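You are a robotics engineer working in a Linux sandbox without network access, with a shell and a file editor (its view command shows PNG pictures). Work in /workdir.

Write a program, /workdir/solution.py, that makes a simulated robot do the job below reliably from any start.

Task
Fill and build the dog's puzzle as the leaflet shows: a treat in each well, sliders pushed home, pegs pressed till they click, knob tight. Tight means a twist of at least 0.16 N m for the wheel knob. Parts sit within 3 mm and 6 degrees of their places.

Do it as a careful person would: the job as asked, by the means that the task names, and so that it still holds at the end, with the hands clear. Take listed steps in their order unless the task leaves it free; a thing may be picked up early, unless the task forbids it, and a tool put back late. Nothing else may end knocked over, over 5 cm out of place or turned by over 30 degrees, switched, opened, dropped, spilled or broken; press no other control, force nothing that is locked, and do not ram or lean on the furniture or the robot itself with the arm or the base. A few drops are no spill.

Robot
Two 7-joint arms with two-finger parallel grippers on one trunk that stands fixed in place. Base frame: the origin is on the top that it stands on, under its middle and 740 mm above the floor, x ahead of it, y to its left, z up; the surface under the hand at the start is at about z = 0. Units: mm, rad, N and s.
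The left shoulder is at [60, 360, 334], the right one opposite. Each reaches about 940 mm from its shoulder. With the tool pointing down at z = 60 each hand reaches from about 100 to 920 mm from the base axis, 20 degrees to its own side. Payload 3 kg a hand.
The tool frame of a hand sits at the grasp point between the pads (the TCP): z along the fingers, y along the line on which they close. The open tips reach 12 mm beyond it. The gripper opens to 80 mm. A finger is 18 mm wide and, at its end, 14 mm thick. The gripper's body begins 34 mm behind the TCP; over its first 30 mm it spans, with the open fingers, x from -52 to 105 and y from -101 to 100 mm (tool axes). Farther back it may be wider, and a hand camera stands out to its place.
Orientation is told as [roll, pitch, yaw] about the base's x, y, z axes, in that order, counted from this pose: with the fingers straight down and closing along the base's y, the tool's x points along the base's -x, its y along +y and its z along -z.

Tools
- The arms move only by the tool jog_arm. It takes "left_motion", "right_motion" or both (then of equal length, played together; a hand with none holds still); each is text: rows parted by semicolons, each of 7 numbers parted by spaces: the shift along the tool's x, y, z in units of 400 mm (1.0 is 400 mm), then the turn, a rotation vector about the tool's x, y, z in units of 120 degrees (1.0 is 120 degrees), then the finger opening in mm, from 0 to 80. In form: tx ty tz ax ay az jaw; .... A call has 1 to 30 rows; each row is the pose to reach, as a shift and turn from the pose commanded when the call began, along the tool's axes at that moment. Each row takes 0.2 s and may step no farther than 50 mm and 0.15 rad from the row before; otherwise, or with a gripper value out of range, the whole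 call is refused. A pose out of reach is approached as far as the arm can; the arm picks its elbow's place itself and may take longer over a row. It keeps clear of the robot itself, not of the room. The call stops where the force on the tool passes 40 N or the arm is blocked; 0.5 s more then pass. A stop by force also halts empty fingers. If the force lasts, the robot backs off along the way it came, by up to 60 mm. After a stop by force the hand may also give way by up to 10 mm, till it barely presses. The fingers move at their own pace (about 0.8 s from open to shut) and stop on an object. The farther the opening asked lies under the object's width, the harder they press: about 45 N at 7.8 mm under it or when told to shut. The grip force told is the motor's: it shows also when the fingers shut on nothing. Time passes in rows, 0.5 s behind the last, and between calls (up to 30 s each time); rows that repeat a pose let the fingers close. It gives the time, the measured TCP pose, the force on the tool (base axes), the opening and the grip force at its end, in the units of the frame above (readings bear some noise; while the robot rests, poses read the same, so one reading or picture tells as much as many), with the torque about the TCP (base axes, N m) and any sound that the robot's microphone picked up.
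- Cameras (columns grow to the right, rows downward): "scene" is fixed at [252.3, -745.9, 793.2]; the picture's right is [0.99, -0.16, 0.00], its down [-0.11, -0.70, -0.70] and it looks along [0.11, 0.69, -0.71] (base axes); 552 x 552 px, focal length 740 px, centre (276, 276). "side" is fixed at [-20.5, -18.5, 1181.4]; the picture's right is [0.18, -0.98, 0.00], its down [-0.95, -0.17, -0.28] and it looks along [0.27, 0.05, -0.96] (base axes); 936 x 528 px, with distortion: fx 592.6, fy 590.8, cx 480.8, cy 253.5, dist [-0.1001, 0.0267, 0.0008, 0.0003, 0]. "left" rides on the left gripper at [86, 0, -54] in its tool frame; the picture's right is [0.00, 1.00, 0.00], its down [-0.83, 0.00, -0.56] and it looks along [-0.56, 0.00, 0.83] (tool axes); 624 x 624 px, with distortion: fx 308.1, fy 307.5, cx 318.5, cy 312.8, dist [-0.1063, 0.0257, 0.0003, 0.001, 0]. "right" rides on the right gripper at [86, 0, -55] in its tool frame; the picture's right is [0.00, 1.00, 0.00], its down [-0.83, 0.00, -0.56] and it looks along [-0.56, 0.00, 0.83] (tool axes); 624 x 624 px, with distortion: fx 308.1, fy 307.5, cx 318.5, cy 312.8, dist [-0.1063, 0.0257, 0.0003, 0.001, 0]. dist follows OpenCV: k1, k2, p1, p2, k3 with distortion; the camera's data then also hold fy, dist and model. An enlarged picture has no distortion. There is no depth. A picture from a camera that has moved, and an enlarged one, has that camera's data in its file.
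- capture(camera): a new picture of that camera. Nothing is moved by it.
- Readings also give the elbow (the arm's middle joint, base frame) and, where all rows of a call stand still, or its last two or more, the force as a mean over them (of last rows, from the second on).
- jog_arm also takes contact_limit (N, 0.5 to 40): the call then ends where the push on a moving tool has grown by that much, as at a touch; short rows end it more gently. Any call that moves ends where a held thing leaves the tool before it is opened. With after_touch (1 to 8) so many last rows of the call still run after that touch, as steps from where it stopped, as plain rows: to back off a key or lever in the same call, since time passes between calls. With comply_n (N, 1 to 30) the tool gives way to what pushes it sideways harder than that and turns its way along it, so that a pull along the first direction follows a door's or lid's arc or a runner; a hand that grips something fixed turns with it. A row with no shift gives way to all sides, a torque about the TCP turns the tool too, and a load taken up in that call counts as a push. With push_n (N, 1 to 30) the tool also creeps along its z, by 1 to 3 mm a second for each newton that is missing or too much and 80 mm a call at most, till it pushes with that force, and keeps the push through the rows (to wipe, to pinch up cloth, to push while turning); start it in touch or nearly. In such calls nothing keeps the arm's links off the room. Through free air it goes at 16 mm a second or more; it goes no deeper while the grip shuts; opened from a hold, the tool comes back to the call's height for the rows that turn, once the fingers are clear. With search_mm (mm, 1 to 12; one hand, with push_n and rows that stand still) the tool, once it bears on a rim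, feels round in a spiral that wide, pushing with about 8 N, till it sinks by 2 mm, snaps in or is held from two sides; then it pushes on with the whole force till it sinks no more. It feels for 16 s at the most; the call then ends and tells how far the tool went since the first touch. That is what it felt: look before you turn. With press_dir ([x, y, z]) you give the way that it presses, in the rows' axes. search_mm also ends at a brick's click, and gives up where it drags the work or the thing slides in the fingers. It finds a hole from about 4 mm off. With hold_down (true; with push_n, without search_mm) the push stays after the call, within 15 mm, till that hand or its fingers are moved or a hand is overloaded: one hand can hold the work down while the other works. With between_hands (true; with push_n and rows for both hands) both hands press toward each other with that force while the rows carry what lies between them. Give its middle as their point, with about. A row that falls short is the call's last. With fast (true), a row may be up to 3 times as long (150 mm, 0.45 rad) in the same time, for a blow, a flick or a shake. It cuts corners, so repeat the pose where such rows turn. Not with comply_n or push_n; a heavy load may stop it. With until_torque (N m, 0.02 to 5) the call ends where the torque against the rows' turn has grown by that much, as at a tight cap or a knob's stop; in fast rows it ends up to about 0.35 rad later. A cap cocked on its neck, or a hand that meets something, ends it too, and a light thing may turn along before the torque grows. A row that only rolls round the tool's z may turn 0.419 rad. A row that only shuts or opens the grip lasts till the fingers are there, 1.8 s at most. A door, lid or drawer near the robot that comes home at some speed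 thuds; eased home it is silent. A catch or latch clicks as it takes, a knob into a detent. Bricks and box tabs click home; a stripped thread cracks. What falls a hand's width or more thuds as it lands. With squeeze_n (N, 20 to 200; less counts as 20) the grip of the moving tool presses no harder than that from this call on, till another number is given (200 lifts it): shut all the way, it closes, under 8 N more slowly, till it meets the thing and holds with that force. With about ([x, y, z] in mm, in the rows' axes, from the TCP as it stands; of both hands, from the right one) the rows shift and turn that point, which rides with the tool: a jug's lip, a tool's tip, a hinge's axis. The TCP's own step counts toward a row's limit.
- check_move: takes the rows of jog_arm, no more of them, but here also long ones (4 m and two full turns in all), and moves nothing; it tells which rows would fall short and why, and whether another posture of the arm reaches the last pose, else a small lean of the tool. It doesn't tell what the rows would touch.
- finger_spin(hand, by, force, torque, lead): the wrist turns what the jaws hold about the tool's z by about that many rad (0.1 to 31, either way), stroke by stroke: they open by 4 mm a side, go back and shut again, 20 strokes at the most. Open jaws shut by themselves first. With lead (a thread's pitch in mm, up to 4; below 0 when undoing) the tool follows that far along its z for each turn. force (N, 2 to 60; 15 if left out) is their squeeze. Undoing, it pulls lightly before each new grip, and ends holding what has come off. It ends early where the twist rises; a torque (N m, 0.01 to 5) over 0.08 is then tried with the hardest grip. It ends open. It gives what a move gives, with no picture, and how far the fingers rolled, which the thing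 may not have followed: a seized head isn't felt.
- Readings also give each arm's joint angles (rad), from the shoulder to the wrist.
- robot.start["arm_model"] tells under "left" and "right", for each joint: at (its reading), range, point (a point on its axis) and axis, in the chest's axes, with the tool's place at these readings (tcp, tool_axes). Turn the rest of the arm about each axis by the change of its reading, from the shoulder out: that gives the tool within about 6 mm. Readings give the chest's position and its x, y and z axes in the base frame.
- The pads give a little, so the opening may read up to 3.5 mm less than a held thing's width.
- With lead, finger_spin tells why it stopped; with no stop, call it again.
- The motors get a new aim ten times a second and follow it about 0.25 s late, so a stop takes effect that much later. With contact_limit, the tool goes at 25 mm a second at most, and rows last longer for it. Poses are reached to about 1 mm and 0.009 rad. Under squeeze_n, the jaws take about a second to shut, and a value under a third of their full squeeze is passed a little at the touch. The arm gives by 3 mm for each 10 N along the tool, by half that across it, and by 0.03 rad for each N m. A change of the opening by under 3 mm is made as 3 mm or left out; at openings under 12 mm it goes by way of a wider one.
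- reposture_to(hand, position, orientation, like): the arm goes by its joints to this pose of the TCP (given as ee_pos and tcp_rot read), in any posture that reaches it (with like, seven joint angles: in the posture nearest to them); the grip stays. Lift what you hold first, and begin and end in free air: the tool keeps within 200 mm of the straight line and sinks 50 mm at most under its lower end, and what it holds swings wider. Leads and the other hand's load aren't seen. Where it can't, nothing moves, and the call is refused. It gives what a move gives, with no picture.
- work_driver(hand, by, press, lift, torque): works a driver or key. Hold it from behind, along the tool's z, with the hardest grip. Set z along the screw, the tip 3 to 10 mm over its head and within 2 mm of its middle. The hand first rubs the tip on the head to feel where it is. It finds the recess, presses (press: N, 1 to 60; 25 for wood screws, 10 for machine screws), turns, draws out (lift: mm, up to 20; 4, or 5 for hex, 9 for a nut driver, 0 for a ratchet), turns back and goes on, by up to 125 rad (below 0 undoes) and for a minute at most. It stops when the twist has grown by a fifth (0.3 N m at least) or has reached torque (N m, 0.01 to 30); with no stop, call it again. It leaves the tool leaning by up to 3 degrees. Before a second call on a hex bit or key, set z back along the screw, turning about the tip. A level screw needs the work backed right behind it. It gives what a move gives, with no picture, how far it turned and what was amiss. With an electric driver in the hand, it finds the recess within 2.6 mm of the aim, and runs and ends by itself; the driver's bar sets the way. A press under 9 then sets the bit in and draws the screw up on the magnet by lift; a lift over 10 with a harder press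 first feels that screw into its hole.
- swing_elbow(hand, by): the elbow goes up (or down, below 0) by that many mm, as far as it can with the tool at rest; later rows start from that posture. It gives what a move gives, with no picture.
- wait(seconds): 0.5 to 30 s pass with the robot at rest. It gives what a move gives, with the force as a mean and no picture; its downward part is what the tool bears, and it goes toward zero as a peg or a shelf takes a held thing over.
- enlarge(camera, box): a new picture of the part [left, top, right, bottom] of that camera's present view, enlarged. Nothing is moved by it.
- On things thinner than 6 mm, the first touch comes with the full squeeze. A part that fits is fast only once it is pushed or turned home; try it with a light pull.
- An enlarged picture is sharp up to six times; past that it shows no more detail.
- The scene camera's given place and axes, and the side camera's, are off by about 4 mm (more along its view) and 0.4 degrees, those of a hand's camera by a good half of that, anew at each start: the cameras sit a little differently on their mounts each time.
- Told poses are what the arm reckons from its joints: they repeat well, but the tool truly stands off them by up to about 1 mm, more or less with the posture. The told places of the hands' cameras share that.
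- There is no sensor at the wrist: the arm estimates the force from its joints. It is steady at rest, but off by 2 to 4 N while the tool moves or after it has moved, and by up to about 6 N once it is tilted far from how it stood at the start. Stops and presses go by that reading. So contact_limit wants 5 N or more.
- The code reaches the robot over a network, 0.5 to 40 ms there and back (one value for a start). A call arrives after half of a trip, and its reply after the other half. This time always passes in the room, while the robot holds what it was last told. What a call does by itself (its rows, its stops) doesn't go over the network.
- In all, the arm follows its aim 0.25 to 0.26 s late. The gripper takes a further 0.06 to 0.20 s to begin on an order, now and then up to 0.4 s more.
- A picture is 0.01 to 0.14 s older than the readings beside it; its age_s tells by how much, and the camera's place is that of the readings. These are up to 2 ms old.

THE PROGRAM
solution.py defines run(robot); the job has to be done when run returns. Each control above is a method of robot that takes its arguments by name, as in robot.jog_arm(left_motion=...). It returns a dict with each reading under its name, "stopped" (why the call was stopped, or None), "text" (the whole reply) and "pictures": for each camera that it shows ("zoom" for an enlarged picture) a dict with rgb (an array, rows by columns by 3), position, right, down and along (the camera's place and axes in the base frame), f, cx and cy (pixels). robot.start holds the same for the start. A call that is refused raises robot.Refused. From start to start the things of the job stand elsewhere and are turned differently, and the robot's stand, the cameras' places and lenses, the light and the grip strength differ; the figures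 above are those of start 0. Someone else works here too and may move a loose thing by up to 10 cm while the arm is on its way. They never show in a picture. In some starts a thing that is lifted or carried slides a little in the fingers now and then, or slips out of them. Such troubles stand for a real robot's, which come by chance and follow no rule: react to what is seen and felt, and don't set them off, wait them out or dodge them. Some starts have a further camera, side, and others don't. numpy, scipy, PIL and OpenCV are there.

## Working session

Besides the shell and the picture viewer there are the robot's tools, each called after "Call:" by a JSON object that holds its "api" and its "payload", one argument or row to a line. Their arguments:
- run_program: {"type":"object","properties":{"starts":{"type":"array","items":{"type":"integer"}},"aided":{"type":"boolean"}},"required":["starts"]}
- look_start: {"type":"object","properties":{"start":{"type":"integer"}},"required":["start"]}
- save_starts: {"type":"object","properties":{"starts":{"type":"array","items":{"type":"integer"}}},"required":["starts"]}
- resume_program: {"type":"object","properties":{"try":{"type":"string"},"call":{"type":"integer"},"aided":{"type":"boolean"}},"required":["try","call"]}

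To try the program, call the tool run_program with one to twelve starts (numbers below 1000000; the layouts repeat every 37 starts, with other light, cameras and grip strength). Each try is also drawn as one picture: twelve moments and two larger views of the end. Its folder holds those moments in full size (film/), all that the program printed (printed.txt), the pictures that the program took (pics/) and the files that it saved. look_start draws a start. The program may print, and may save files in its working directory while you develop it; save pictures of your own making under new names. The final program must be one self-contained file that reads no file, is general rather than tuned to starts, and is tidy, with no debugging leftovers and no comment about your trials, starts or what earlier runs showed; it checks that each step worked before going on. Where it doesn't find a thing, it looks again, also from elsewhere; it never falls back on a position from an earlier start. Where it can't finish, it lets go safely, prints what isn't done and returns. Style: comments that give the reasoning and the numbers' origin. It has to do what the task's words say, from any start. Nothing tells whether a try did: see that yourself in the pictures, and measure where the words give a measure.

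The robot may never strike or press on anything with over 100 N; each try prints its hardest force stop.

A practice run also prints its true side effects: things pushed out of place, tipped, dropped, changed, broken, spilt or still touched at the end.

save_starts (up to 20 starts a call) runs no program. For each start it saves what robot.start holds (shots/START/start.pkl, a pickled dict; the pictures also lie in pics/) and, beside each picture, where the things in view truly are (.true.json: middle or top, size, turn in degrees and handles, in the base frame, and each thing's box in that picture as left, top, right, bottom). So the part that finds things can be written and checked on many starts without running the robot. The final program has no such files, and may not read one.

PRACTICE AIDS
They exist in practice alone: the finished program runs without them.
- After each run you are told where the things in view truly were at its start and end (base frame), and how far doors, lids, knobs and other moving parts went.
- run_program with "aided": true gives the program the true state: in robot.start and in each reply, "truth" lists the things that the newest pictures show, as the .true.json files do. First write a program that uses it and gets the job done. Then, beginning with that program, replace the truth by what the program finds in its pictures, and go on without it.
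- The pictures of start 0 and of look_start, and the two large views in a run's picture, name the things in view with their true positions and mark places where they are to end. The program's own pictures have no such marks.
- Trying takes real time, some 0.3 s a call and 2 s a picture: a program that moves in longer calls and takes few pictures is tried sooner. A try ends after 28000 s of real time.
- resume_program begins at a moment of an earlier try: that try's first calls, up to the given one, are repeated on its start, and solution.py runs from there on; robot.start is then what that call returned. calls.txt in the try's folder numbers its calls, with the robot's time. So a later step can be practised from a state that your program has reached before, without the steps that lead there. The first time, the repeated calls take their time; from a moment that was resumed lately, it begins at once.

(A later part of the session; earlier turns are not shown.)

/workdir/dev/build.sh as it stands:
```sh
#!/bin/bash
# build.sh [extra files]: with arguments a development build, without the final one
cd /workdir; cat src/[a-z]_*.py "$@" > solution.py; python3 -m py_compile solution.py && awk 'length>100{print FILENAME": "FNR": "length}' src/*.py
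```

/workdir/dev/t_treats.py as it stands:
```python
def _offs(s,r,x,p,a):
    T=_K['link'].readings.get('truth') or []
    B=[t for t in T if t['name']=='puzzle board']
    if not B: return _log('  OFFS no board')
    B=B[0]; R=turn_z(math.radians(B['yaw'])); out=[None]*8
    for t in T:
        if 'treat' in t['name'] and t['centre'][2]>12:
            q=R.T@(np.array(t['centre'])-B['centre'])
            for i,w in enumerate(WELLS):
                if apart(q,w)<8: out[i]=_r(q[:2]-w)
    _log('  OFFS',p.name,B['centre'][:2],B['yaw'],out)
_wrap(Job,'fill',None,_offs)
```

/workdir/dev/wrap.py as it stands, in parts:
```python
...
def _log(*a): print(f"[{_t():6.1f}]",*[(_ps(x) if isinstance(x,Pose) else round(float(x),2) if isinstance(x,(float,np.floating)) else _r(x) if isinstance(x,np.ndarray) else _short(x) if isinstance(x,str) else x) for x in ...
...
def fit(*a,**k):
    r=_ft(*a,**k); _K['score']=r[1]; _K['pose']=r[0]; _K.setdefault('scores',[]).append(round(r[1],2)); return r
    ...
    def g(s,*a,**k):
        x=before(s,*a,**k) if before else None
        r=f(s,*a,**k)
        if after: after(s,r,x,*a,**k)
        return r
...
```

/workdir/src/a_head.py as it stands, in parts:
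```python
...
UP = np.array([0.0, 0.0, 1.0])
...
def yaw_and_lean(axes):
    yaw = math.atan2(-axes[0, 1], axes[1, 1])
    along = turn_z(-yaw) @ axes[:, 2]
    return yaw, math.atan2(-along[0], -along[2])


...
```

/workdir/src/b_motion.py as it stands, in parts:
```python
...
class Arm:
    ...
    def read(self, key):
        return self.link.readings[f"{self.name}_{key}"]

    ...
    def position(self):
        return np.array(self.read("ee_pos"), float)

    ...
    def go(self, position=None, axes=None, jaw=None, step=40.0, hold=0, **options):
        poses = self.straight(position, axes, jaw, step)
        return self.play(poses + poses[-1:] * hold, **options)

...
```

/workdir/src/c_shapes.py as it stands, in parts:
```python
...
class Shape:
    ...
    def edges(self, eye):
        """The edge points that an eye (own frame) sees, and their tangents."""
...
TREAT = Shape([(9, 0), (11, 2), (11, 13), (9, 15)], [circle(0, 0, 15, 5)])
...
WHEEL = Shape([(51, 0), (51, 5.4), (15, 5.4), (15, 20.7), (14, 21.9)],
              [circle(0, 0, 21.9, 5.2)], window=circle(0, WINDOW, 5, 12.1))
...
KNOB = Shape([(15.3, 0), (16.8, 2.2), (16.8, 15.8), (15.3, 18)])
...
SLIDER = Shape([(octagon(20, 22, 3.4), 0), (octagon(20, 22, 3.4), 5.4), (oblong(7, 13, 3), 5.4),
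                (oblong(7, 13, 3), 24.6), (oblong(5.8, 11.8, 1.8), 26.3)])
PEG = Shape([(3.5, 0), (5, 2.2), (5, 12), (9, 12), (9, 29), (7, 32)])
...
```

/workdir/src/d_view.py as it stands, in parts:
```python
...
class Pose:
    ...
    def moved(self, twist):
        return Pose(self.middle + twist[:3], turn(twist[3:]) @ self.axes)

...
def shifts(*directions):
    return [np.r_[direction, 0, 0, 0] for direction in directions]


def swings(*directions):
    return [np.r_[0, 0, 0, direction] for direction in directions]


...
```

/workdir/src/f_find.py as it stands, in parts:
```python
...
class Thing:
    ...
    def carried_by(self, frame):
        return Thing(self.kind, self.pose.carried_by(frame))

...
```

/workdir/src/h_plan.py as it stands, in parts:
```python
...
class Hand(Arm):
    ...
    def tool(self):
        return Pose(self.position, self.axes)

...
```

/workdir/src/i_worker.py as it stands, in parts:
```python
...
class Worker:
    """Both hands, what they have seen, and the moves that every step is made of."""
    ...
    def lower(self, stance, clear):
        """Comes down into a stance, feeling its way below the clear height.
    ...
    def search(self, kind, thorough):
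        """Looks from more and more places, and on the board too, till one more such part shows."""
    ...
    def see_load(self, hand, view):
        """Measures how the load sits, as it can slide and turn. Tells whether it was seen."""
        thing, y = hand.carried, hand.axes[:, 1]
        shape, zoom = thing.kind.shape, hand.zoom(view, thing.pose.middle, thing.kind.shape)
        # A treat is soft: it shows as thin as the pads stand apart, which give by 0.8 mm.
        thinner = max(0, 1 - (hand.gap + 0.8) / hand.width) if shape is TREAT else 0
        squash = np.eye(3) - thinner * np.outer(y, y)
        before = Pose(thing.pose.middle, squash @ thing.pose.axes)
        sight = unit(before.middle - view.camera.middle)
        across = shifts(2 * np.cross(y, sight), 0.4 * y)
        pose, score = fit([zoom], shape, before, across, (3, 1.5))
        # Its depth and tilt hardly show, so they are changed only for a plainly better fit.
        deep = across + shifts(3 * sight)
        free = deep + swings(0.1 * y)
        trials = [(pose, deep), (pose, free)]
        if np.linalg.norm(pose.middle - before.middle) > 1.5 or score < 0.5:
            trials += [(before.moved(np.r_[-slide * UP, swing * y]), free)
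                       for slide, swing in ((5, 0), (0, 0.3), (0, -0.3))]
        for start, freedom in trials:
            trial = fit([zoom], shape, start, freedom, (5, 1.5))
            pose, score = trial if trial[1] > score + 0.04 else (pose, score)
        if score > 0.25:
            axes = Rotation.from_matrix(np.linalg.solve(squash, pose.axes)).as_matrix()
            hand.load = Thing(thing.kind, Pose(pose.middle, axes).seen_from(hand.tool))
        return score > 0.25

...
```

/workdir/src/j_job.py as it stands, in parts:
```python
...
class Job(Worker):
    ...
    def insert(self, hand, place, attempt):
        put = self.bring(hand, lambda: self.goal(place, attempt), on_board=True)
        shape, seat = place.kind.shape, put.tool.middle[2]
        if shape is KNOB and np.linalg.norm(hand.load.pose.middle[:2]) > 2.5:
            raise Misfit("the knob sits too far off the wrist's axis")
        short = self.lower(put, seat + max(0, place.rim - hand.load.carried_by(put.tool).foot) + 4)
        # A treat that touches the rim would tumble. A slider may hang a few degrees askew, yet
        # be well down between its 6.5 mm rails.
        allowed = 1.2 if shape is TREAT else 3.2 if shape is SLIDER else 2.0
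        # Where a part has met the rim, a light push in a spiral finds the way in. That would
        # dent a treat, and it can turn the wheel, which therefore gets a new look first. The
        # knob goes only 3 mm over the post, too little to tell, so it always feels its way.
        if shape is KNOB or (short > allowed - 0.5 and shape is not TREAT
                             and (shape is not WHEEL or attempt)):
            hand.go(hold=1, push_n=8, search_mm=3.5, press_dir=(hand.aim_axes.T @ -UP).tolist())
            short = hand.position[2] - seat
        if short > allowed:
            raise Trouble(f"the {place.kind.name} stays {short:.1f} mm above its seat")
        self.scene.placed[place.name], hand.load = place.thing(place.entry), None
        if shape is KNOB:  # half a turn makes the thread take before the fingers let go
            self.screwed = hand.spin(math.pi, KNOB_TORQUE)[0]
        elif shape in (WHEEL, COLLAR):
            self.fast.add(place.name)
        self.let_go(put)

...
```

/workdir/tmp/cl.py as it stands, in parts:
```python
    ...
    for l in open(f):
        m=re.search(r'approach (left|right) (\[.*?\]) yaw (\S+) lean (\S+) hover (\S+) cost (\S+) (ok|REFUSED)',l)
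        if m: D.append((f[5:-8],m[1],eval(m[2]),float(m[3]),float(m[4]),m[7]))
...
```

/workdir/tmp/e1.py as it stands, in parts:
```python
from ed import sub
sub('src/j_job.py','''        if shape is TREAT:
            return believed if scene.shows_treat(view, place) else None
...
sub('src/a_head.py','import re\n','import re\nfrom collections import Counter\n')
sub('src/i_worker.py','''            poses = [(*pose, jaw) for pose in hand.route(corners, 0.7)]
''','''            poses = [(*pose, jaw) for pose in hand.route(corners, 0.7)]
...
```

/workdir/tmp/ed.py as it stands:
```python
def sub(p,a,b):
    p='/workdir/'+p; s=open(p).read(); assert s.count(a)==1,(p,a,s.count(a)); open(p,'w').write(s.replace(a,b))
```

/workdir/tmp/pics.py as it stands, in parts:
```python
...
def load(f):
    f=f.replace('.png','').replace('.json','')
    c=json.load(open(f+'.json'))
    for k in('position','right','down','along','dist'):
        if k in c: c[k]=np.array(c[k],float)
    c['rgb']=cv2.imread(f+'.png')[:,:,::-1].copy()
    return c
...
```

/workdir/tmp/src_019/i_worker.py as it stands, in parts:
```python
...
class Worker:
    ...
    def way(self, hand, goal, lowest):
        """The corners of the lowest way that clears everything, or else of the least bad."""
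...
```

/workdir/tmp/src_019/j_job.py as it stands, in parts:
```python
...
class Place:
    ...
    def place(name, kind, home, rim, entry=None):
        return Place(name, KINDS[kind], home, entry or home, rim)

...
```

```bash
cd /workdir && rm -rf src_bak_1130 && cp -r src src_bak_1130 && cd tmp && python3 - <<'E'
from ed import sub
sub('src/j_job.py','''        short = self.lower(put, seat + max(0, place.rim - hand.load.carried_by(put.tool).foot) + 4)
''','''        foot = hand.load.carried_by(put.tool).foot
        self.lower(put, seat + max(0, place.rim - foot) + 4)
        push = {"hold": 1, "push_n": 8, "press_dir": (hand.aim_axes.T @ -UP).tolist()}
        # The knob and a peg go only 3 mm past the rim, too little to tell at a touch. A light
        # push takes the hand 1.5 mm past their entry, as the pads give, unless they are on the rim.
        if shape in (KNOB, PEG):
            hand.go(**push)
            seat += place.entry[2] - foot - 1.5
        short = hand.position[2] - seat
''')
sub('src/j_job.py','''        # Where a part has met the rim, a light push in a spiral finds the way in. That would
        # dent a treat, and it can turn the wheel, which therefore gets a new look first. The
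        # knob goes only 3 mm over the post, too little to tell, so it always feels its way.
        if shape is KNOB or (short > allowed - 0.5 and shape is not TREAT
                             and (shape is not WHEEL or attempt)):
            hand.go(hold=1, push_n=8, search_mm=3.5, press_dir=(hand.aim_axes.T @ -UP).tolist())
''','''        # From the rim, a spiral finds the way in. By a part that is in already it would drag the
        # board and shake the treats aside. It would also dent a treat, and it can turn the wheel,
        # which therefore gets a new look first.
        if short > allowed - 0.5 and shape is not TREAT and (shape is not WHEEL or attempt):
            hand.go(search_mm=3.5, **push)
''')
sub('src/i_worker.py','''        # Its depth and tilt hardly show, so they are changed only for a plainly better fit.
        deep = across + shifts(3 * sight)
        free = deep + swings(0.1 * y)
        trials = [(pose, deep), (pose, free)]
        if np.linalg.norm(pose.middle - before.middle) > 1.5 or score < 0.5:
            trials += [(before.moved(np.r_[-slide * UP, swing * y]), free)
                       for slide, swing in ((5, 0), (0, 0.3), (0, -0.3))]
        for start, freedom in trials:
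            trial = fit([zoom], shape, start, freedom, (5, 1.5))
            pose, score = trial if trial[1] > score + 0.04 else (pose, score)
''','''        # Its depth and tilt hardly show, so they are changed only for a plainly better fit.
        # A false tilt of a few degrees can gain 0.1 on the slider's many parallel edges.
        deep = across + shifts(3 * sight)
        free = deep + swings(0.1 * y)
        guesses = [(pose, deep), (pose, free)]
        if np.linalg.norm(pose.middle - before.middle) > 1.5 or score < 0.5:
            guesses.insert(1, (before.moved(np.r_[-5 * UP, 0, 0, 0]), deep))
            guesses += [(before.moved(np.r_[0, 0, 0, swing * y]), free) for swing in (0.3, -0.3)]
        for start, freedom in guesses:
            trial = fit([zoom], shape, start, freedom, (5, 1.5))
            lead = 0.13 if shape is SLIDER and freedom is free else 0.04
            pose, score = trial if trial[1] > score + lead else (pose, score)
''')
E
cd .. && cat >> dev/t_treats.py <<'E'
_br=Worker.bring
def _bring(s,hand,g,on_board):
    p=_br(s,hand,g,on_board)
    if on_board and hand.load.kind.shape is not TREAT:
        foot=hand.load.carried_by(p.tool).foot; _K['zero']=p.tool.middle[2]-foot+g().foot[2]
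        _log('  PUT',hand.load.kind.name,'raised',foot-g().foot[2],'zero',_K['zero'],'lean',math.degrees(yaw_and_lean(p.tool.axes)[1]))
    return p
Worker.bring=_bring
E
dev/build.sh dev/wrap.py dev/t_treats.py | tail -3; sed -n '/def insert/,/# Checking/p' src/j_job.py
```

```text
    def insert(self, hand, place, attempt):
        put = self.bring(hand, lambda: self.goal(place, attempt), on_board=True)
        shape, seat = place.kind.shape, put.tool.middle[2]
        if shape is KNOB and np.linalg.norm(hand.load.pose.middle[:2]) > 2.5:
            raise Misfit("the knob sits too far off the wrist's axis")
        foot = hand.load.carried_by(put.tool).foot
        self.lower(put, seat + max(0, place.rim - foot) + 4)
        push = {"hold": 1, "push_n": 8, "press_dir": (hand.aim_axes.T @ -UP).tolist()}
        # The knob and a peg go only 3 mm past the rim, too little to tell at a touch. A light
        # push takes the hand 1.5 mm past their entry, as the pads give, unless they are on the rim.
        if shape in (KNOB, PEG):
            hand.go(**push)
            seat += place.entry[2] - foot - 1.5
        short = hand.position[2] - seat
        # A treat that touches the rim would tumble. A slider may hang a few degrees askew, yet
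        # be well down between its 6.5 mm rails.
        allowed = 1.2 if shape is TREAT else 3.2 if shape is SLIDER else 2.0
        # From the rim, a spiral finds the way in. By a part that is in already it would drag the
        # board and shake the treats aside. It would also dent a treat, and it can turn the wheel,
        # which therefore gets a new look first.
        if short > allowed - 0.5 and shape is not TREAT and (shape is not WHEEL or attempt):
            hand.go(search_mm=3.5, **push)
            short = hand.position[2] - seat
        if short > allowed:
            raise Trouble(f"the {place.kind.name} stays {short:.1f} mm above its seat")
        self.scene.placed[place.name], hand.load = place.thing(place.entry), None
        if shape is KNOB:  # half a turn makes the thread take before the fingers let go
            self.screwed = hand.spin(math.pi, KNOB_TORQUE)[0]
        elif shape in (WHEEL, COLLAR):
            self.fast.add(place.name)
        self.let_go(put)

    # Checking a part
```

Call:
{"api": "run_program", "payload": {
  "starts": [379,751,396,398,383,1006],
  "aided": true
}}

```text
start 379: the program ran to its end; ended at 746 s after 559 calls; force stops 1, the hardest at 40 N; side effects: none; picture: runs/050_start379/film.png
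truly, at the start (base frame, mm): puzzle board middle [326.0, 163.0, 37.0], turned 179.0 degrees; round dog treat middle [281.0, 431.0, 16.0], turned -79.0 degrees; round dog treat middle [405.0, 619.0, 8.0], turned 10.0 degrees; round dog treat middle [393.0, 501.0, 8.0], turned -24.0 degrees; round dog treat middle [425.0, 705.0, 8.0], turned 89.0 degrees; round dog treat middle [561.0, 399.0, 8.0], turned 117.0 degrees; round dog treat middle [546.0, 286.0, 8.0], turned -52.0 degrees; round dog treat middle [595.0, 140.0, 8.0], turned 172.0 degrees; round dog treat middle [362.0, 387.0, 11.0], turned 176.0 degrees; window wheel middle [463.0, 415.0, 11.0], turned -93.0 degrees; wheel collar middle [555.0, 636.0, 5.0], turned 129.0 degrees; puzzle slider middle [382.0, -109.0, 14.0], turned 164.0 degrees; puzzle slider middle [172.0, -220.0, 14.0], turned 122.0 degrees; red cone middle [272.0, -136.0, 21.0], turned -176.0 degrees; yellow cone middle [232.0, -52.0, 21.0], turned -51.0 degrees; blue cone middle [320.0, -230.0, 21.0], turned 39.0 degrees
truly, at the end (base frame, mm): puzzle board middle [325.0, 162.0, 37.0], turned 179.0 degrees; round dog treat middle [327.0, 226.0, 16.0], turned -108.0 degrees; round dog treat middle [323.0, 92.0, 16.0], turned -80.0 degrees; round dog treat middle [206.0, 102.0, 16.0], turned -70.0 degrees; round dog treat middle [352.0, 138.0, 16.0], turned 119.0 degrees; round dog treat middle [380.0, 225.0, 16.0], turned 116.0 degrees; round dog treat middle [441.0, 98.0, 16.0], turned -70.0 degrees; round dog treat middle [297.0, 138.0, 16.0], turned 169.0 degrees; round dog treat middle [271.0, 228.0, 16.0], turned -102.0 degrees; window wheel middle [325.0, 122.0, 42.0], turned 180.0 degrees; wheel collar middle [325.0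, 122.0, 58.0], turned 69.0 degrees; puzzle slider middle [441.0, 98.0, 45.0], turned 179.0 degrees; puzzle slider middle [206.0, 101.0, 45.0], turned -1.0 degrees; red cone middle [379.0, 225.0, 45.0], turned -116.0 degrees; yellow cone middle [326.0, 226.0, 45.0], turned -51.0 degrees; blue cone middle [271.0, 227.0, 45.0], turned 23.0 degrees
treat 3: the treat is no longer where it was seen
The puzzle is filled and built.
 t 746.0

start 751: the program ran to its end; ended at 760 s after 574 calls; force stops 0; side effects: none; picture: runs/050_start751/film.png
truly, at the start (base frame, mm): puzzle board middle [315.0, -123.0, 37.0], turned 3.0 degrees; round dog treat middle [404.0, 251.0, 8.0], turned 121.0 degrees; round dog treat middle [575.0, 119.0, 8.0], turned 7.0 degrees; round dog treat middle [140.0, 57.0, 8.0], turned 105.0 degrees; round dog treat middle [146.0, 220.0, 8.0], turned 129.0 degrees; round dog treat middle [476.0, 221.0, 12.0], turned 30.0 degrees; round dog treat middle [206.0, 238.0, 8.0], turned 78.0 degrees; round dog treat middle [307.0, 96.0, 16.0], turned 73.0 degrees; round dog treat middle [446.0, 22.0, 8.0], turned -24.0 degrees; window wheel middle [469.0, 123.0, 11.0], turned -98.0 degrees; wheel collar middle [458.0, 216.0, 5.0], turned -110.0 degrees; puzzle slider middle [207.0, -414.0, 14.0], turned 138.0 degrees; puzzle slider middle [233.0, -324.0, 14.0], turned -68.0 degrees; red cone middle [494.0, -531.0, 21.0], turned 40.0 degrees; yellow cone middle [210.0, -502.0, 21.0], turned -68.0 degrees; blue cone middle [310.0, -496.0, 21.0], turned 107.0 degrees
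truly, at the end (base frame, mm): puzzle board middle [313.0, -119.0, 37.0], turned 4.0 degrees; round dog treat middle [192.0, -65.0, 16.0], turned 63.0 degrees; round dog treat middle [285.0, -96.0, 16.0], turned -83.0 degrees; round dog treat middle [428.0, -50.0, 16.0], turned 60.0 degrees; round dog treat middle [371.0, -180.0, 16.0], turned 130.0 degrees; round dog treat middle [264.0, -187.0, 16.0], turned -3.0 degrees; round dog treat middle [317.0, -184.0, 16.0], turned 49.0 degrees; round dog treat middle [339.0, -93.0, 16.0], turned 148.0 degrees; round dog treat middle [309.0, -47.0, 16.0], turned -38.0 degrees; window wheel middle [312.0, -79.0, 42.0], turned 4.0 degrees; wheel collar middle [311.0, -80.0, 58.0], turned -139.0 degrees; puzzle slider middle [427.0, -50.0, 45.0], turned 4.0 degrees; puzzle slider middle [191.0, -65.0, 45.0], turned 4.0 degrees; red cone middle [264.0, -187.0, 45.0], turned 26.0 degrees; yellow cone middle [317.0, -184.0, 45.0], turned -8.0 degrees; blue cone middle [372.0, -180.0, 45.0], turned 166.0 degrees
first slider: the left hand was stopped on its way: out of reach
The puzzle is filled and built.
 t 760.3

start 396: the program ran to its end; ended at 700 s after 554 calls; force stops 0; side effects: none; picture: runs/050_start396/film.png
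truly, at the start (base frame, mm): puzzle board middle [409.0, -25.0, 37.0], turned -90.0 degrees; round dog treat middle [355.0, 261.0, 16.0], turned 20.0 degrees; round dog treat middle [643.0, 179.0, 8.0], turned -135.0 degrees; round dog treat middle [148.0, 135.0, 8.0], turned 151.0 degrees; round dog treat middle [220.0, 265.0, 8.0], turned -142.0 degrees; round dog treat middle [293.0, 252.0, 16.0], turned 39.0 degrees; round dog treat middle [470.0, 378.0, 8.0], turned -164.0 degrees; round dog treat middle [602.0, 315.0, 8.0], turned 20.0 degrees; round dog treat middle [208.0, 174.0, 8.0], turned 108.0 degrees; window wheel middle [455.0, 216.0, 11.0], turned -84.0 degrees; wheel collar middle [228.0, 379.0, 5.0], turned -153.0 degrees; puzzle slider middle [419.0, -278.0, 14.0], turned 64.0 degrees; puzzle slider middle [274.0, -323.0, 14.0], turned 171.0 degrees; red cone middle [549.0, -269.0, 21.0], turned 155.0 degrees; yellow cone middle [198.0, -135.0, 21.0], turned -75.0 degrees; blue cone middle [286.0, -407.0, 21.0], turned -139.0 degrees
truly, at the end (base frame, mm): puzzle board middle [407.0, -24.0, 37.0], turned -90.0 degrees; round dog treat middle [479.0, -25.0, 16.0], turned -40.0 degrees; round dog treat middle [343.0, 29.0, 16.0], turned -147.0 degrees; round dog treat middle [432.0, -51.0, 16.0], turned 179.0 degrees; round dog treat middle [344.0, -79.0, 16.0], turned -100.0 degrees; round dog treat middle [344.0, -26.0, 16.0], turned 39.0 degrees; round dog treat middle [470.0, -141.0, 16.0], turned 132.0 degrees; round dog treat middle [469.0, 93.0, 16.0], turned -10.0 degrees; round dog treat middle [432.0, 3.0, 16.0], turned 32.0 degrees; window wheel middle [448.0, -24.0, 42.0], turned -90.0 degrees; wheel collar middle [447.0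, -25.0, 58.0], turned 171.0 degrees; puzzle slider middle [470.0, 94.0, 45.0], turned 90.0 degrees; puzzle slider middle [470.0, -142.0, 45.0], turned 90.0 degrees; red cone middle [344.0, 29.0, 45.0], turned -160.0 degrees; yellow cone middle [343.0, -25.0, 45.0], turned -45.0 degrees; blue cone middle [344.0, -78.0, 45.0], turned 116.0 degrees
The puzzle is filled and built.
 t 700.0

start 398: the program ran to its end; ended at 709 s after 555 calls; force stops 0; side effects: none; picture: runs/050_start398/film.png
truly, at the start (base frame, mm): puzzle board middle [400.0, -139.0, 37.0], turned -90.0 degrees; round dog treat middle [434.0, 289.0, 8.0], turned 6.0 degrees; round dog treat middle [515.0, 314.0, 8.0], turned 9.0 degrees; round dog treat middle [294.0, 134.0, 16.0], turned -120.0 degrees; round dog treat middle [275.0, 67.0, 11.0], turned 180.0 degrees; round dog treat middle [529.0, 176.0, 8.0], turned -87.0 degrees; round dog treat middle [437.0, 243.0, 8.0], turned -129.0 degrees; round dog treat middle [550.0, -98.0, 8.0], turned 161.0 degrees; round dog treat middle [547.0, -145.0, 8.0], turned -138.0 degrees; window wheel middle [485.0, 91.0, 11.0], turned -92.0 degrees; wheel collar middle [122.0, 211.0, 5.0], turned -36.0 degrees; puzzle slider middle [214.0, -119.0, 14.0], turned -63.0 degrees; puzzle slider middle [241.0, -198.0, 14.0], turned 3.0 degrees; red cone middle [589.0, -478.0, 21.0], turned 34.0 degrees; yellow cone middle [651.0, -315.0, 21.0], turned 74.0 degrees; blue cone middle [222.0, -450.0, 21.0], turned 24.0 degrees
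truly, at the end (base frame, mm): puzzle board middle [402.0, -139.0, 37.0], turned -89.0 degrees; round dog treat middle [462.0, -20.0, 16.0], turned -23.0 degrees; round dog treat middle [473.0, -137.0, 16.0], turned 7.0 degrees; round dog treat middle [465.0, -256.0, 16.0], turned -176.0 degrees; round dog treat middle [338.0, -195.0, 16.0], turned 72.0 degrees; round dog treat middle [426.0, -165.0, 16.0], turned -160.0 degrees; round dog treat middle [337.0, -140.0, 16.0], turned 148.0 degrees; round dog treat middle [338.0, -86.0, 16.0], turned -48.0 degrees; window wheel middle [441.0, -139.0, 42.0], turned -89.0 degrees; wheel collar middle [441.0, -138.0, 58.0], turned 11.0 degrees; puzzle slider middle [465.0, -256.0, 45.0], turned -89.0 degrees; puzzle slider middle [463.0, -20.0, 45.0], turned 91.0 degrees; red cone middle [337.0, -86.0, 45.0], turned 79.0 degrees; yellow cone middle [338.0, -140.0, 45.0], turned -121.0 degrees; blue cone middle [339.0, -194.0, 45.0], turned 84.0 degrees; wheel knob middle [442.0, -138.0, 72.0], turned 31.0 degrees
wheel: the wheel stays 42.0 mm above its seat
The puzzle is filled and built.
 t 708.8

start 383: the program ran to its end; ended at 707 s after 577 calls; force stops 0; side effects: none; picture: runs/050_start383/film.png
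truly, at the start (base frame, mm): puzzle board middle [417.0, -145.0, 37.0], turned -86.0 degrees; round dog treat middle [504.0, 165.0, 8.0], turned -109.0 degrees; round dog treat middle [200.0, 48.0, 8.0], turned -28.0 degrees; round dog treat middle [503.0, 73.0, 8.0], turned -175.0 degrees; round dog treat middle [496.0, 206.0, 8.0], turned -176.0 degrees; round dog treat middle [142.0, -53.0, 11.0], turned 94.0 degrees; round dog treat middle [229.0, 117.0, 8.0], turned 100.0 degrees; round dog treat middle [186.0, 240.0, 8.0], turned 52.0 degrees; round dog treat middle [296.0, 265.0, 16.0], turned -82.0 degrees; window wheel middle [600.0, 311.0, 11.0], turned 141.0 degrees; wheel collar middle [155.0, -69.0, 5.0], turned -56.0 degrees; puzzle slider middle [155.0, -569.0, 14.0], turned -134.0 degrees; puzzle slider middle [279.0, -380.0, 14.0], turned -75.0 degrees; red cone middle [376.0, -348.0, 21.0], turned -7.0 degrees; yellow cone middle [204.0, -168.0, 21.0], turned -157.0 degrees; blue cone middle [415.0, -440.0, 21.0], turned -62.0 degrees
truly, at the end (base frame, mm): puzzle board middle [417.0, -145.0, 37.0], turned -86.0 degrees; round dog treat middle [438.0, -117.0, 16.0], turned -125.0 degrees; round dog treat middle [487.0, -260.0, 16.0], turned -88.0 degrees; round dog treat middle [487.0, -140.0, 16.0], turned -145.0 degrees; round dog treat middle [444.0, -170.0, 16.0], turned 124.0 degrees; round dog treat middle [357.0, -202.0, 16.0], turned 102.0 degrees; round dog treat middle [471.0, -23.0, 16.0], turned 56.0 degrees; round dog treat middle [354.0, -150.0, 16.0], turned -175.0 degrees; round dog treat middle [350.0, -95.0, 16.0], turned -159.0 degrees; window wheel middle [457.0, -142.0, 42.0], turned -86.0 degrees; wheel collar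 middle [457.0, -143.0, 58.0], turned -27.0 degrees; puzzle slider middle [488.0, -259.0, 45.0], turned -86.0 degrees; puzzle slider middle [472.0, -23.0, 45.0], turned -86.0 degrees; red cone middle [350.0, -96.0, 45.0], turned 8.0 degrees; yellow cone middle [353.0, -149.0, 45.0], turned 143.0 degrees; blue cone middle [357.0, -204.0, 45.0], turned -2.0 degrees
The puzzle is filled and built.
 t 707.0

start 1006: the program ran to its end; ended at 675 s after 538 calls; force stops 0; side effects: none; picture: runs/050_start1006/film.png
truly, at the start (base frame, mm): puzzle board middle [384.0, -25.0, 37.0], turned -88.0 degrees; round dog treat middle [164.0, 14.0, 8.0], turned 50.0 degrees; round dog treat middle [353.0, 259.0, 16.0], turned -3.0 degrees; round dog treat middle [452.0, 247.0, 11.0], turned 2.0 degrees; round dog treat middle [281.0, 203.0, 16.0], turned -72.0 degrees; round dog treat middle [484.0, 329.0, 8.0], turned -168.0 degrees; round dog treat middle [239.0, -23.0, 8.0], turned 66.0 degrees; round dog treat middle [197.0, 335.0, 8.0], turned -93.0 degrees; round dog treat middle [397.0, 287.0, 8.0], turned 136.0 degrees; window wheel middle [576.0, 252.0, 11.0], turned 167.0 degrees; wheel collar middle [445.0, 228.0, 5.0], turned -68.0 degrees; puzzle slider middle [574.0, -39.0, 14.0], turned -64.0 degrees; puzzle slider middle [219.0, -255.0, 14.0], turned -92.0 degrees; red cone middle [277.0, -321.0, 21.0], turned 42.0 degrees; yellow cone middle [367.0, -272.0, 21.0], turned -52.0 degrees; blue cone middle [401.0, -347.0, 21.0], turned -105.0 degrees
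truly, at the end (base frame, mm): puzzle board middle [383.0, -25.0, 37.0], turned -87.0 degrees; round dog treat middle [451.0, -140.0, 16.0], turned -12.0 degrees; round dog treat middle [440.0, 97.0, 16.0], turned -34.0 degrees; round dog treat middle [320.0, -28.0, 16.0], turned -101.0 degrees; round dog treat middle [409.0, -50.0, 16.0], turned -103.0 degrees; round dog treat middle [454.0, -21.0, 16.0], turned -169.0 degrees; round dog treat middle [406.0, 4.0, 16.0], turned 48.0 degrees; round dog treat middle [322.0, -81.0, 16.0], turned 42.0 degrees; round dog treat middle [317.0, 26.0, 16.0], turned -134.0 degrees; window wheel middle [424.0, -23.0, 42.0], turned -87.0 degrees; wheel collar middle [423.0, -23.0, 58.0], turned -96.0 degrees; puzzle slider middle [441.0, 96.0, 45.0], turned -87.0 degrees; puzzle slider middle [451.0, -140.0, 45.0], turned -88.0 degrees; red cone middle [317.0, 26.0, 45.0], turned 42.0 degrees; yellow cone middle [320.0, -28.0, 45.0], turned -82.0 degrees; blue cone middle [322.0, -81.0, 45.0], turned -105.0 degrees
The puzzle is filled and built.
 t 675.0
```

```bash
cd /workdir && cat > tmp/puts.py <<'E'
import re,glob,sys,numpy as np
rows=[]
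for d in sorted(glob.glob('runs/*_start*')):
    if not re.match(sys.argv[1],d[5:]): continue
    L=open(d+'/log.txt').read().split('\n')
    for i,l in enumerate(L):
        m=re.search(r'PUT (.*) raised ([-\d.]+) zero ([-\d.]+) lean ([-\d.]+)',l)
        if not m or m[1] not in sys.argv[2:]: continue
        z=float(m[3]); s=f"{m[1]} {d[5:].replace('_start','/')} r{float(m[2]):.1f} lean{float(m[4]):.0f}"
        for x in L[i+1:i+8]:
            if '   board' in x or 'approach' in x: break
            k=re.search(r'lower \w+ err \[[-\d.]+, [-\d.]+, ([-\d.]+)',x)
            if k: s+=' touch %.1f'%(float(k[1])+float(m[2]))
            k=re.search(r'^\[ *([\d.]+)\].*push_n.* at \[[-\d.]+, [-\d.]+, ([-\d.]+)\] F (\[.*?\])',x)
            if k:
                w=re.search(r'first touch: (\[.*?\])',x)
                s+=(' SEARCH' if 'search_mm' in x else ' push')+' %.1f'%(float(k[2])-z)+(' '+w[1].replace(' ','') if w and 'search_mm' in x else ' F'+k[3].replace(' ',''))
        rows.append(s)
print('\n'.join(sorted(rows)))
E
python3 tmp/puts.py 050 knob peg slider wheel; python3 tmp/drag.py 050 | grep -v "sum 0"
```

```text
knob 050/1006 r-0.0 lean-0 touch 2.1 SEARCH -0.3 [-0.6,-0.2,-2.3]
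knob 050/379 r0.0 lean-0 touch 1.8 SEARCH -1.8 [-0.3,0.9,-2.9]
knob 050/383 r0.4 lean-0 touch 0.2 push -1.0 F[-3.0,3.4,8.5]
knob 050/396 r0.0 lean-0 touch 1.5 push 1.2 F[-3.2,0.3,8.8] SEARCH -1.1 [0.1,0.3,-2.3]
knob 050/398 r0.0 lean-0 touch 1.7 push 1.3 F[-1.7,5.4,10.7] SEARCH -0.8 [-0.3,0.6,-2.2]
knob 050/751 r-0.0 lean-0 touch -0.6
peg 050/1006 r0.0 lean62 touch 1.6
peg 050/1006 r0.7 lean62 touch 2.0 SEARCH -2.5 [0.8,0.9,-3.3]
peg 050/379 r0.0 lean-40 touch 2.3 SEARCH -1.2 [-1.7,2.3,-2.9]
peg 050/379 r0.7 lean-48 touch 2.0 SEARCH -2.6 [0.8,-1.1,-3.2]
peg 050/383 r-0.0 lean-40 touch 1.1 push 0.3 F[-1.0,-1.0,5.6] SEARCH -1.9 [0.3,-3.0,-2.0]
peg 050/383 r0.1 lean62 touch 0.4 push -0.5 F[-4.1,1.3,5.6]
peg 050/396 r0.0 lean62 touch 2.6 SEARCH -1.4 [-0.7,-1.9,-3.8]
peg 050/396 r0.5 lean62 touch 2.5 SEARCH -1.1 [-1.4,2.5,-2.1]
peg 050/398 r-0.0 lean-48 touch 1.1 SEARCH -1.1 [0.3,-0.7,-1.3]
peg 050/398 r0.2 lean-40 touch 4.0 SEARCH -1.2 [2.7,-3.1,-3.9]
peg 050/751 r-0.0 lean-48 touch 1.4 SEARCH -1.8 [0.1,0.5,-3.0]
peg 050/751 r1.3 lean-40 touch 2.3 SEARCH -1.0 [1.0,-0.1,-2.7]
slider 050/1006 r0.0 lean-0 touch 0.1
slider 050/1006 r0.0 lean-0 touch 0.3
slider 050/379 r-0.0 lean50 touch -0.0
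slider 050/379 r0.0 lean-0 touch 6.2 SEARCH -0.1 [-1.6,-0.4,0.0]
slider 050/383 r-0.0 lean30 touch 7.2 SEARCH 0.1 [0.2,1.8,-6.8]
slider 050/383 r0.0 lean30 touch 0.1
slider 050/396 r-0.0 lean30 touch 0.2
slider 050/396 r0.0 lean-0 touch 0.1
slider 050/398 r-0.0 lean-0 touch -0.3
slider 050/398 r0.0 lean-0 touch 6.6 SEARCH -0.3 [-0.1,1.1,-6.8]
slider 050/751 r0.0 lean-0 touch 0.0
slider 050/751 r0.0 lean42 touch 6.3 SEARCH -0.5 [-1.6,-1.7,-6.6]
wheel 050/1006 r0.0 lean-0 touch 0.5
wheel 050/379 r0.0 lean15 touch 0.3
wheel 050/383 r0.0 lean-1 touch 0.5
wheel 050/396 r0.0 lean-0 touch 0.5
wheel 050/398 r-0.0 lean-0 touch 42.0
wheel 050/398 r0.0 lean-0 touch 0.3
wheel 050/751 r0.0 lean-0 touch -0.4
('knob', 'F1') 2 sum 2 >2: 0 >4: 0 max 1.4
('knob', 'Fn') 6 sum 6 >2: 1 >4: 0 max 2.2
('knob', 'SF1') 4 sum 1 >2: 0 >4: 0 max 1.0
('peg', 'S') 10 sum 4 >2: 0 >4: 0 max 2.0
('slider', 'S') 4 sum 1 >2: 0 >4: 0 max 1.0
```

```bash
cd /workdir && grep -n -B7 -A6 "stopped on its way" runs/050_start751/log.txt | sed 's/  */ /g; s/, /,/g' | cut -c1-330; echo; grep -h " call " runs/0{44,48,50}_start*/log.txt | sed -E 's/^.*\} //; s/ at \[.*//; s/-?[0-9]+(\.[0-9]+)?/N/g; s/left|right/S/g' | tr '|' '\n' | sed 's/^ *//; s/ *$//' | cut -c1-110 | sort | uniq -c | sort -rn | head -40
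```

```text
205-[ 459.5] plan slider [234.4,-326.0,13.2] yaw 112.5 tilt 0 dir 0 -> (np.float64(2.99),'left',None) 0.0s
206-[ 459.5] check left 15 left hand would fall short: row 12,13,14,15 (row 12: the arm would meet the other arm; short by 23.0 mm and 0.105 rad; another posture of the arm reaches the last pose)
207-[ 459.5] check left 17 left hand would fall short: row 13,14,15,16,17 (row 13: the arm would meet the other arm; short by 23.0 mm and 0.105 rad; another posture of the arm reaches the last pose)
208-[ 459.5] check left 27 left hand would fall short: row 26 (row 26: the arm would meet the other arm; short by 12.0 mm and 0.017 rad; another posture of the arm reaches the last pose)
209-[ 459.5] check left 22 left hand would fall short: row 18,19,20,21,22 (row 18: the arm would meet the other arm; short by 24.0 mm and 0.0 rad; another posture of the arm reaches the last pose)
210-[ 459.5] check left 29 left hand would fall short: row 28 (row 28: the arm would meet the other arm; short by 12.0 mm and 0.017 rad; another posture of the arm reaches the last pose)
211-[ 470.9] call jog_arm left {'fast': True} left hand out of reach,approached as far as the arm can: row 11 (row 11: the arm would meet the other arm; short by 12.0 mm and 0.017 rad) at [244.8,-323.2,88.3] F [-1.0,0.2,0.7] q3 1.15
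212:first slider: the left hand was stopped on its way: out of reach
213-[ 473.3] ==== first slider attempt 1 call 245
214-[ 473.3] plan slider [234.4,-326.0,13.2] yaw 112.5 tilt 0 dir 0 -> (np.float64(3.55),'right',None) 0.1s
215-[ 474.9] call swing_elbow left {'by': 92.171169815469} left hand out of reach,approached as far as the arm can: row 1 at [298.0,-307.1,160.3] F [-1.7,0.6,0.4] q3 0.73
216-[ 487.3] approach right [238.1,-324.4,27.8] yaw 22 lean 42 hover 87.77 cost 2.34 ok q [-0.1,-0.0,0.4,2.9,-0.1,1.0,-0.0]
217-[ 487.3] locate v94 slider [234.4,-326.0,13.2] -> [233.2,-324.0,13.2] yaw 111.9 tilt 0 dir 0 0.88 0.98 [([233.0,-324.0,14.0],-68.0,0)] 0.2s
218-[ 487.3] plan slider [233.2,-324.0,13.2] yaw 111.9 tilt 0 dir 0 -> (np.float64(3.62),'right',None) 0.1s

    617 head pan, tilt: [N, N]
    232 S hand out of reach, approached as far as the arm can: row N
    173 
    102 strokes: N
    102 fingers rolled: N
     71 [ N] ==== treat N attempt N call N
     69 [  N] ==== treat N attempt N call N
     52 the S tool went since the first touch: [N, N, N]
     48 stopped in row N (S hand): the force on the tool changed by as much as was asked; the commanded pose now lies 
     45 stopped in row N (S hand): it sank and bears again, or is held from two sides; the commanded pose is now the m
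     36 [ N] ==== wheel attempt N call N
     35 [ N] ==== second slider attempt N call N
     34 heard: snap
     34 [ N] ==== second peg attempt N call N
     34 [ N] ==== first slider attempt N call N
     34 [ N] ==== first peg attempt N call N
     33 [ N] ==== red cone attempt N call N
     33 [ N] ==== knob attempt N call N
     32 [ N] ==== yellow cone attempt N call N
     32 [ N] ==== blue cone attempt N call N
     24 S hand out of reach, approached as far as the arm can: row N (row N: joint N, N at its end (N is at the should
     18 [ N] ==== collar attempt N call N
     17 stopped: the twist at the wrist rose to the torque asked for
      4 stopped in row N (S hand): the force on the tool passed its limit at N N (the readings are from after the stop
      2 [N] ==== yellow cone attempt N call N
      2 [N] ==== red cone attempt N call N
      2 [N] ==== blue cone attempt N call N
      1 [N] ==== wheel attempt N call N
      1 [N] ==== second slider attempt N call N
      1 [N] ==== second peg attempt N call N
      1 [N] ==== knob attempt N call N
      1 [N] ==== first slider attempt N call N
      1 [N] ==== first peg attempt N call N
      1 S hand out of reach, approached as far as the arm can: row N (row N: the arm would meet the robot's body; shor
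      1 S hand out of reach, approached as far as the arm can: row N (row N: the arm would meet the other arm; short b
```

```bash
cd /workdir && dev/build.sh && cp solution.py tmp/solution_clean_1200.py && python3 -c "import solution" && grep -c -E "truth|pickle|_log" solution.py
```

```text
0
```

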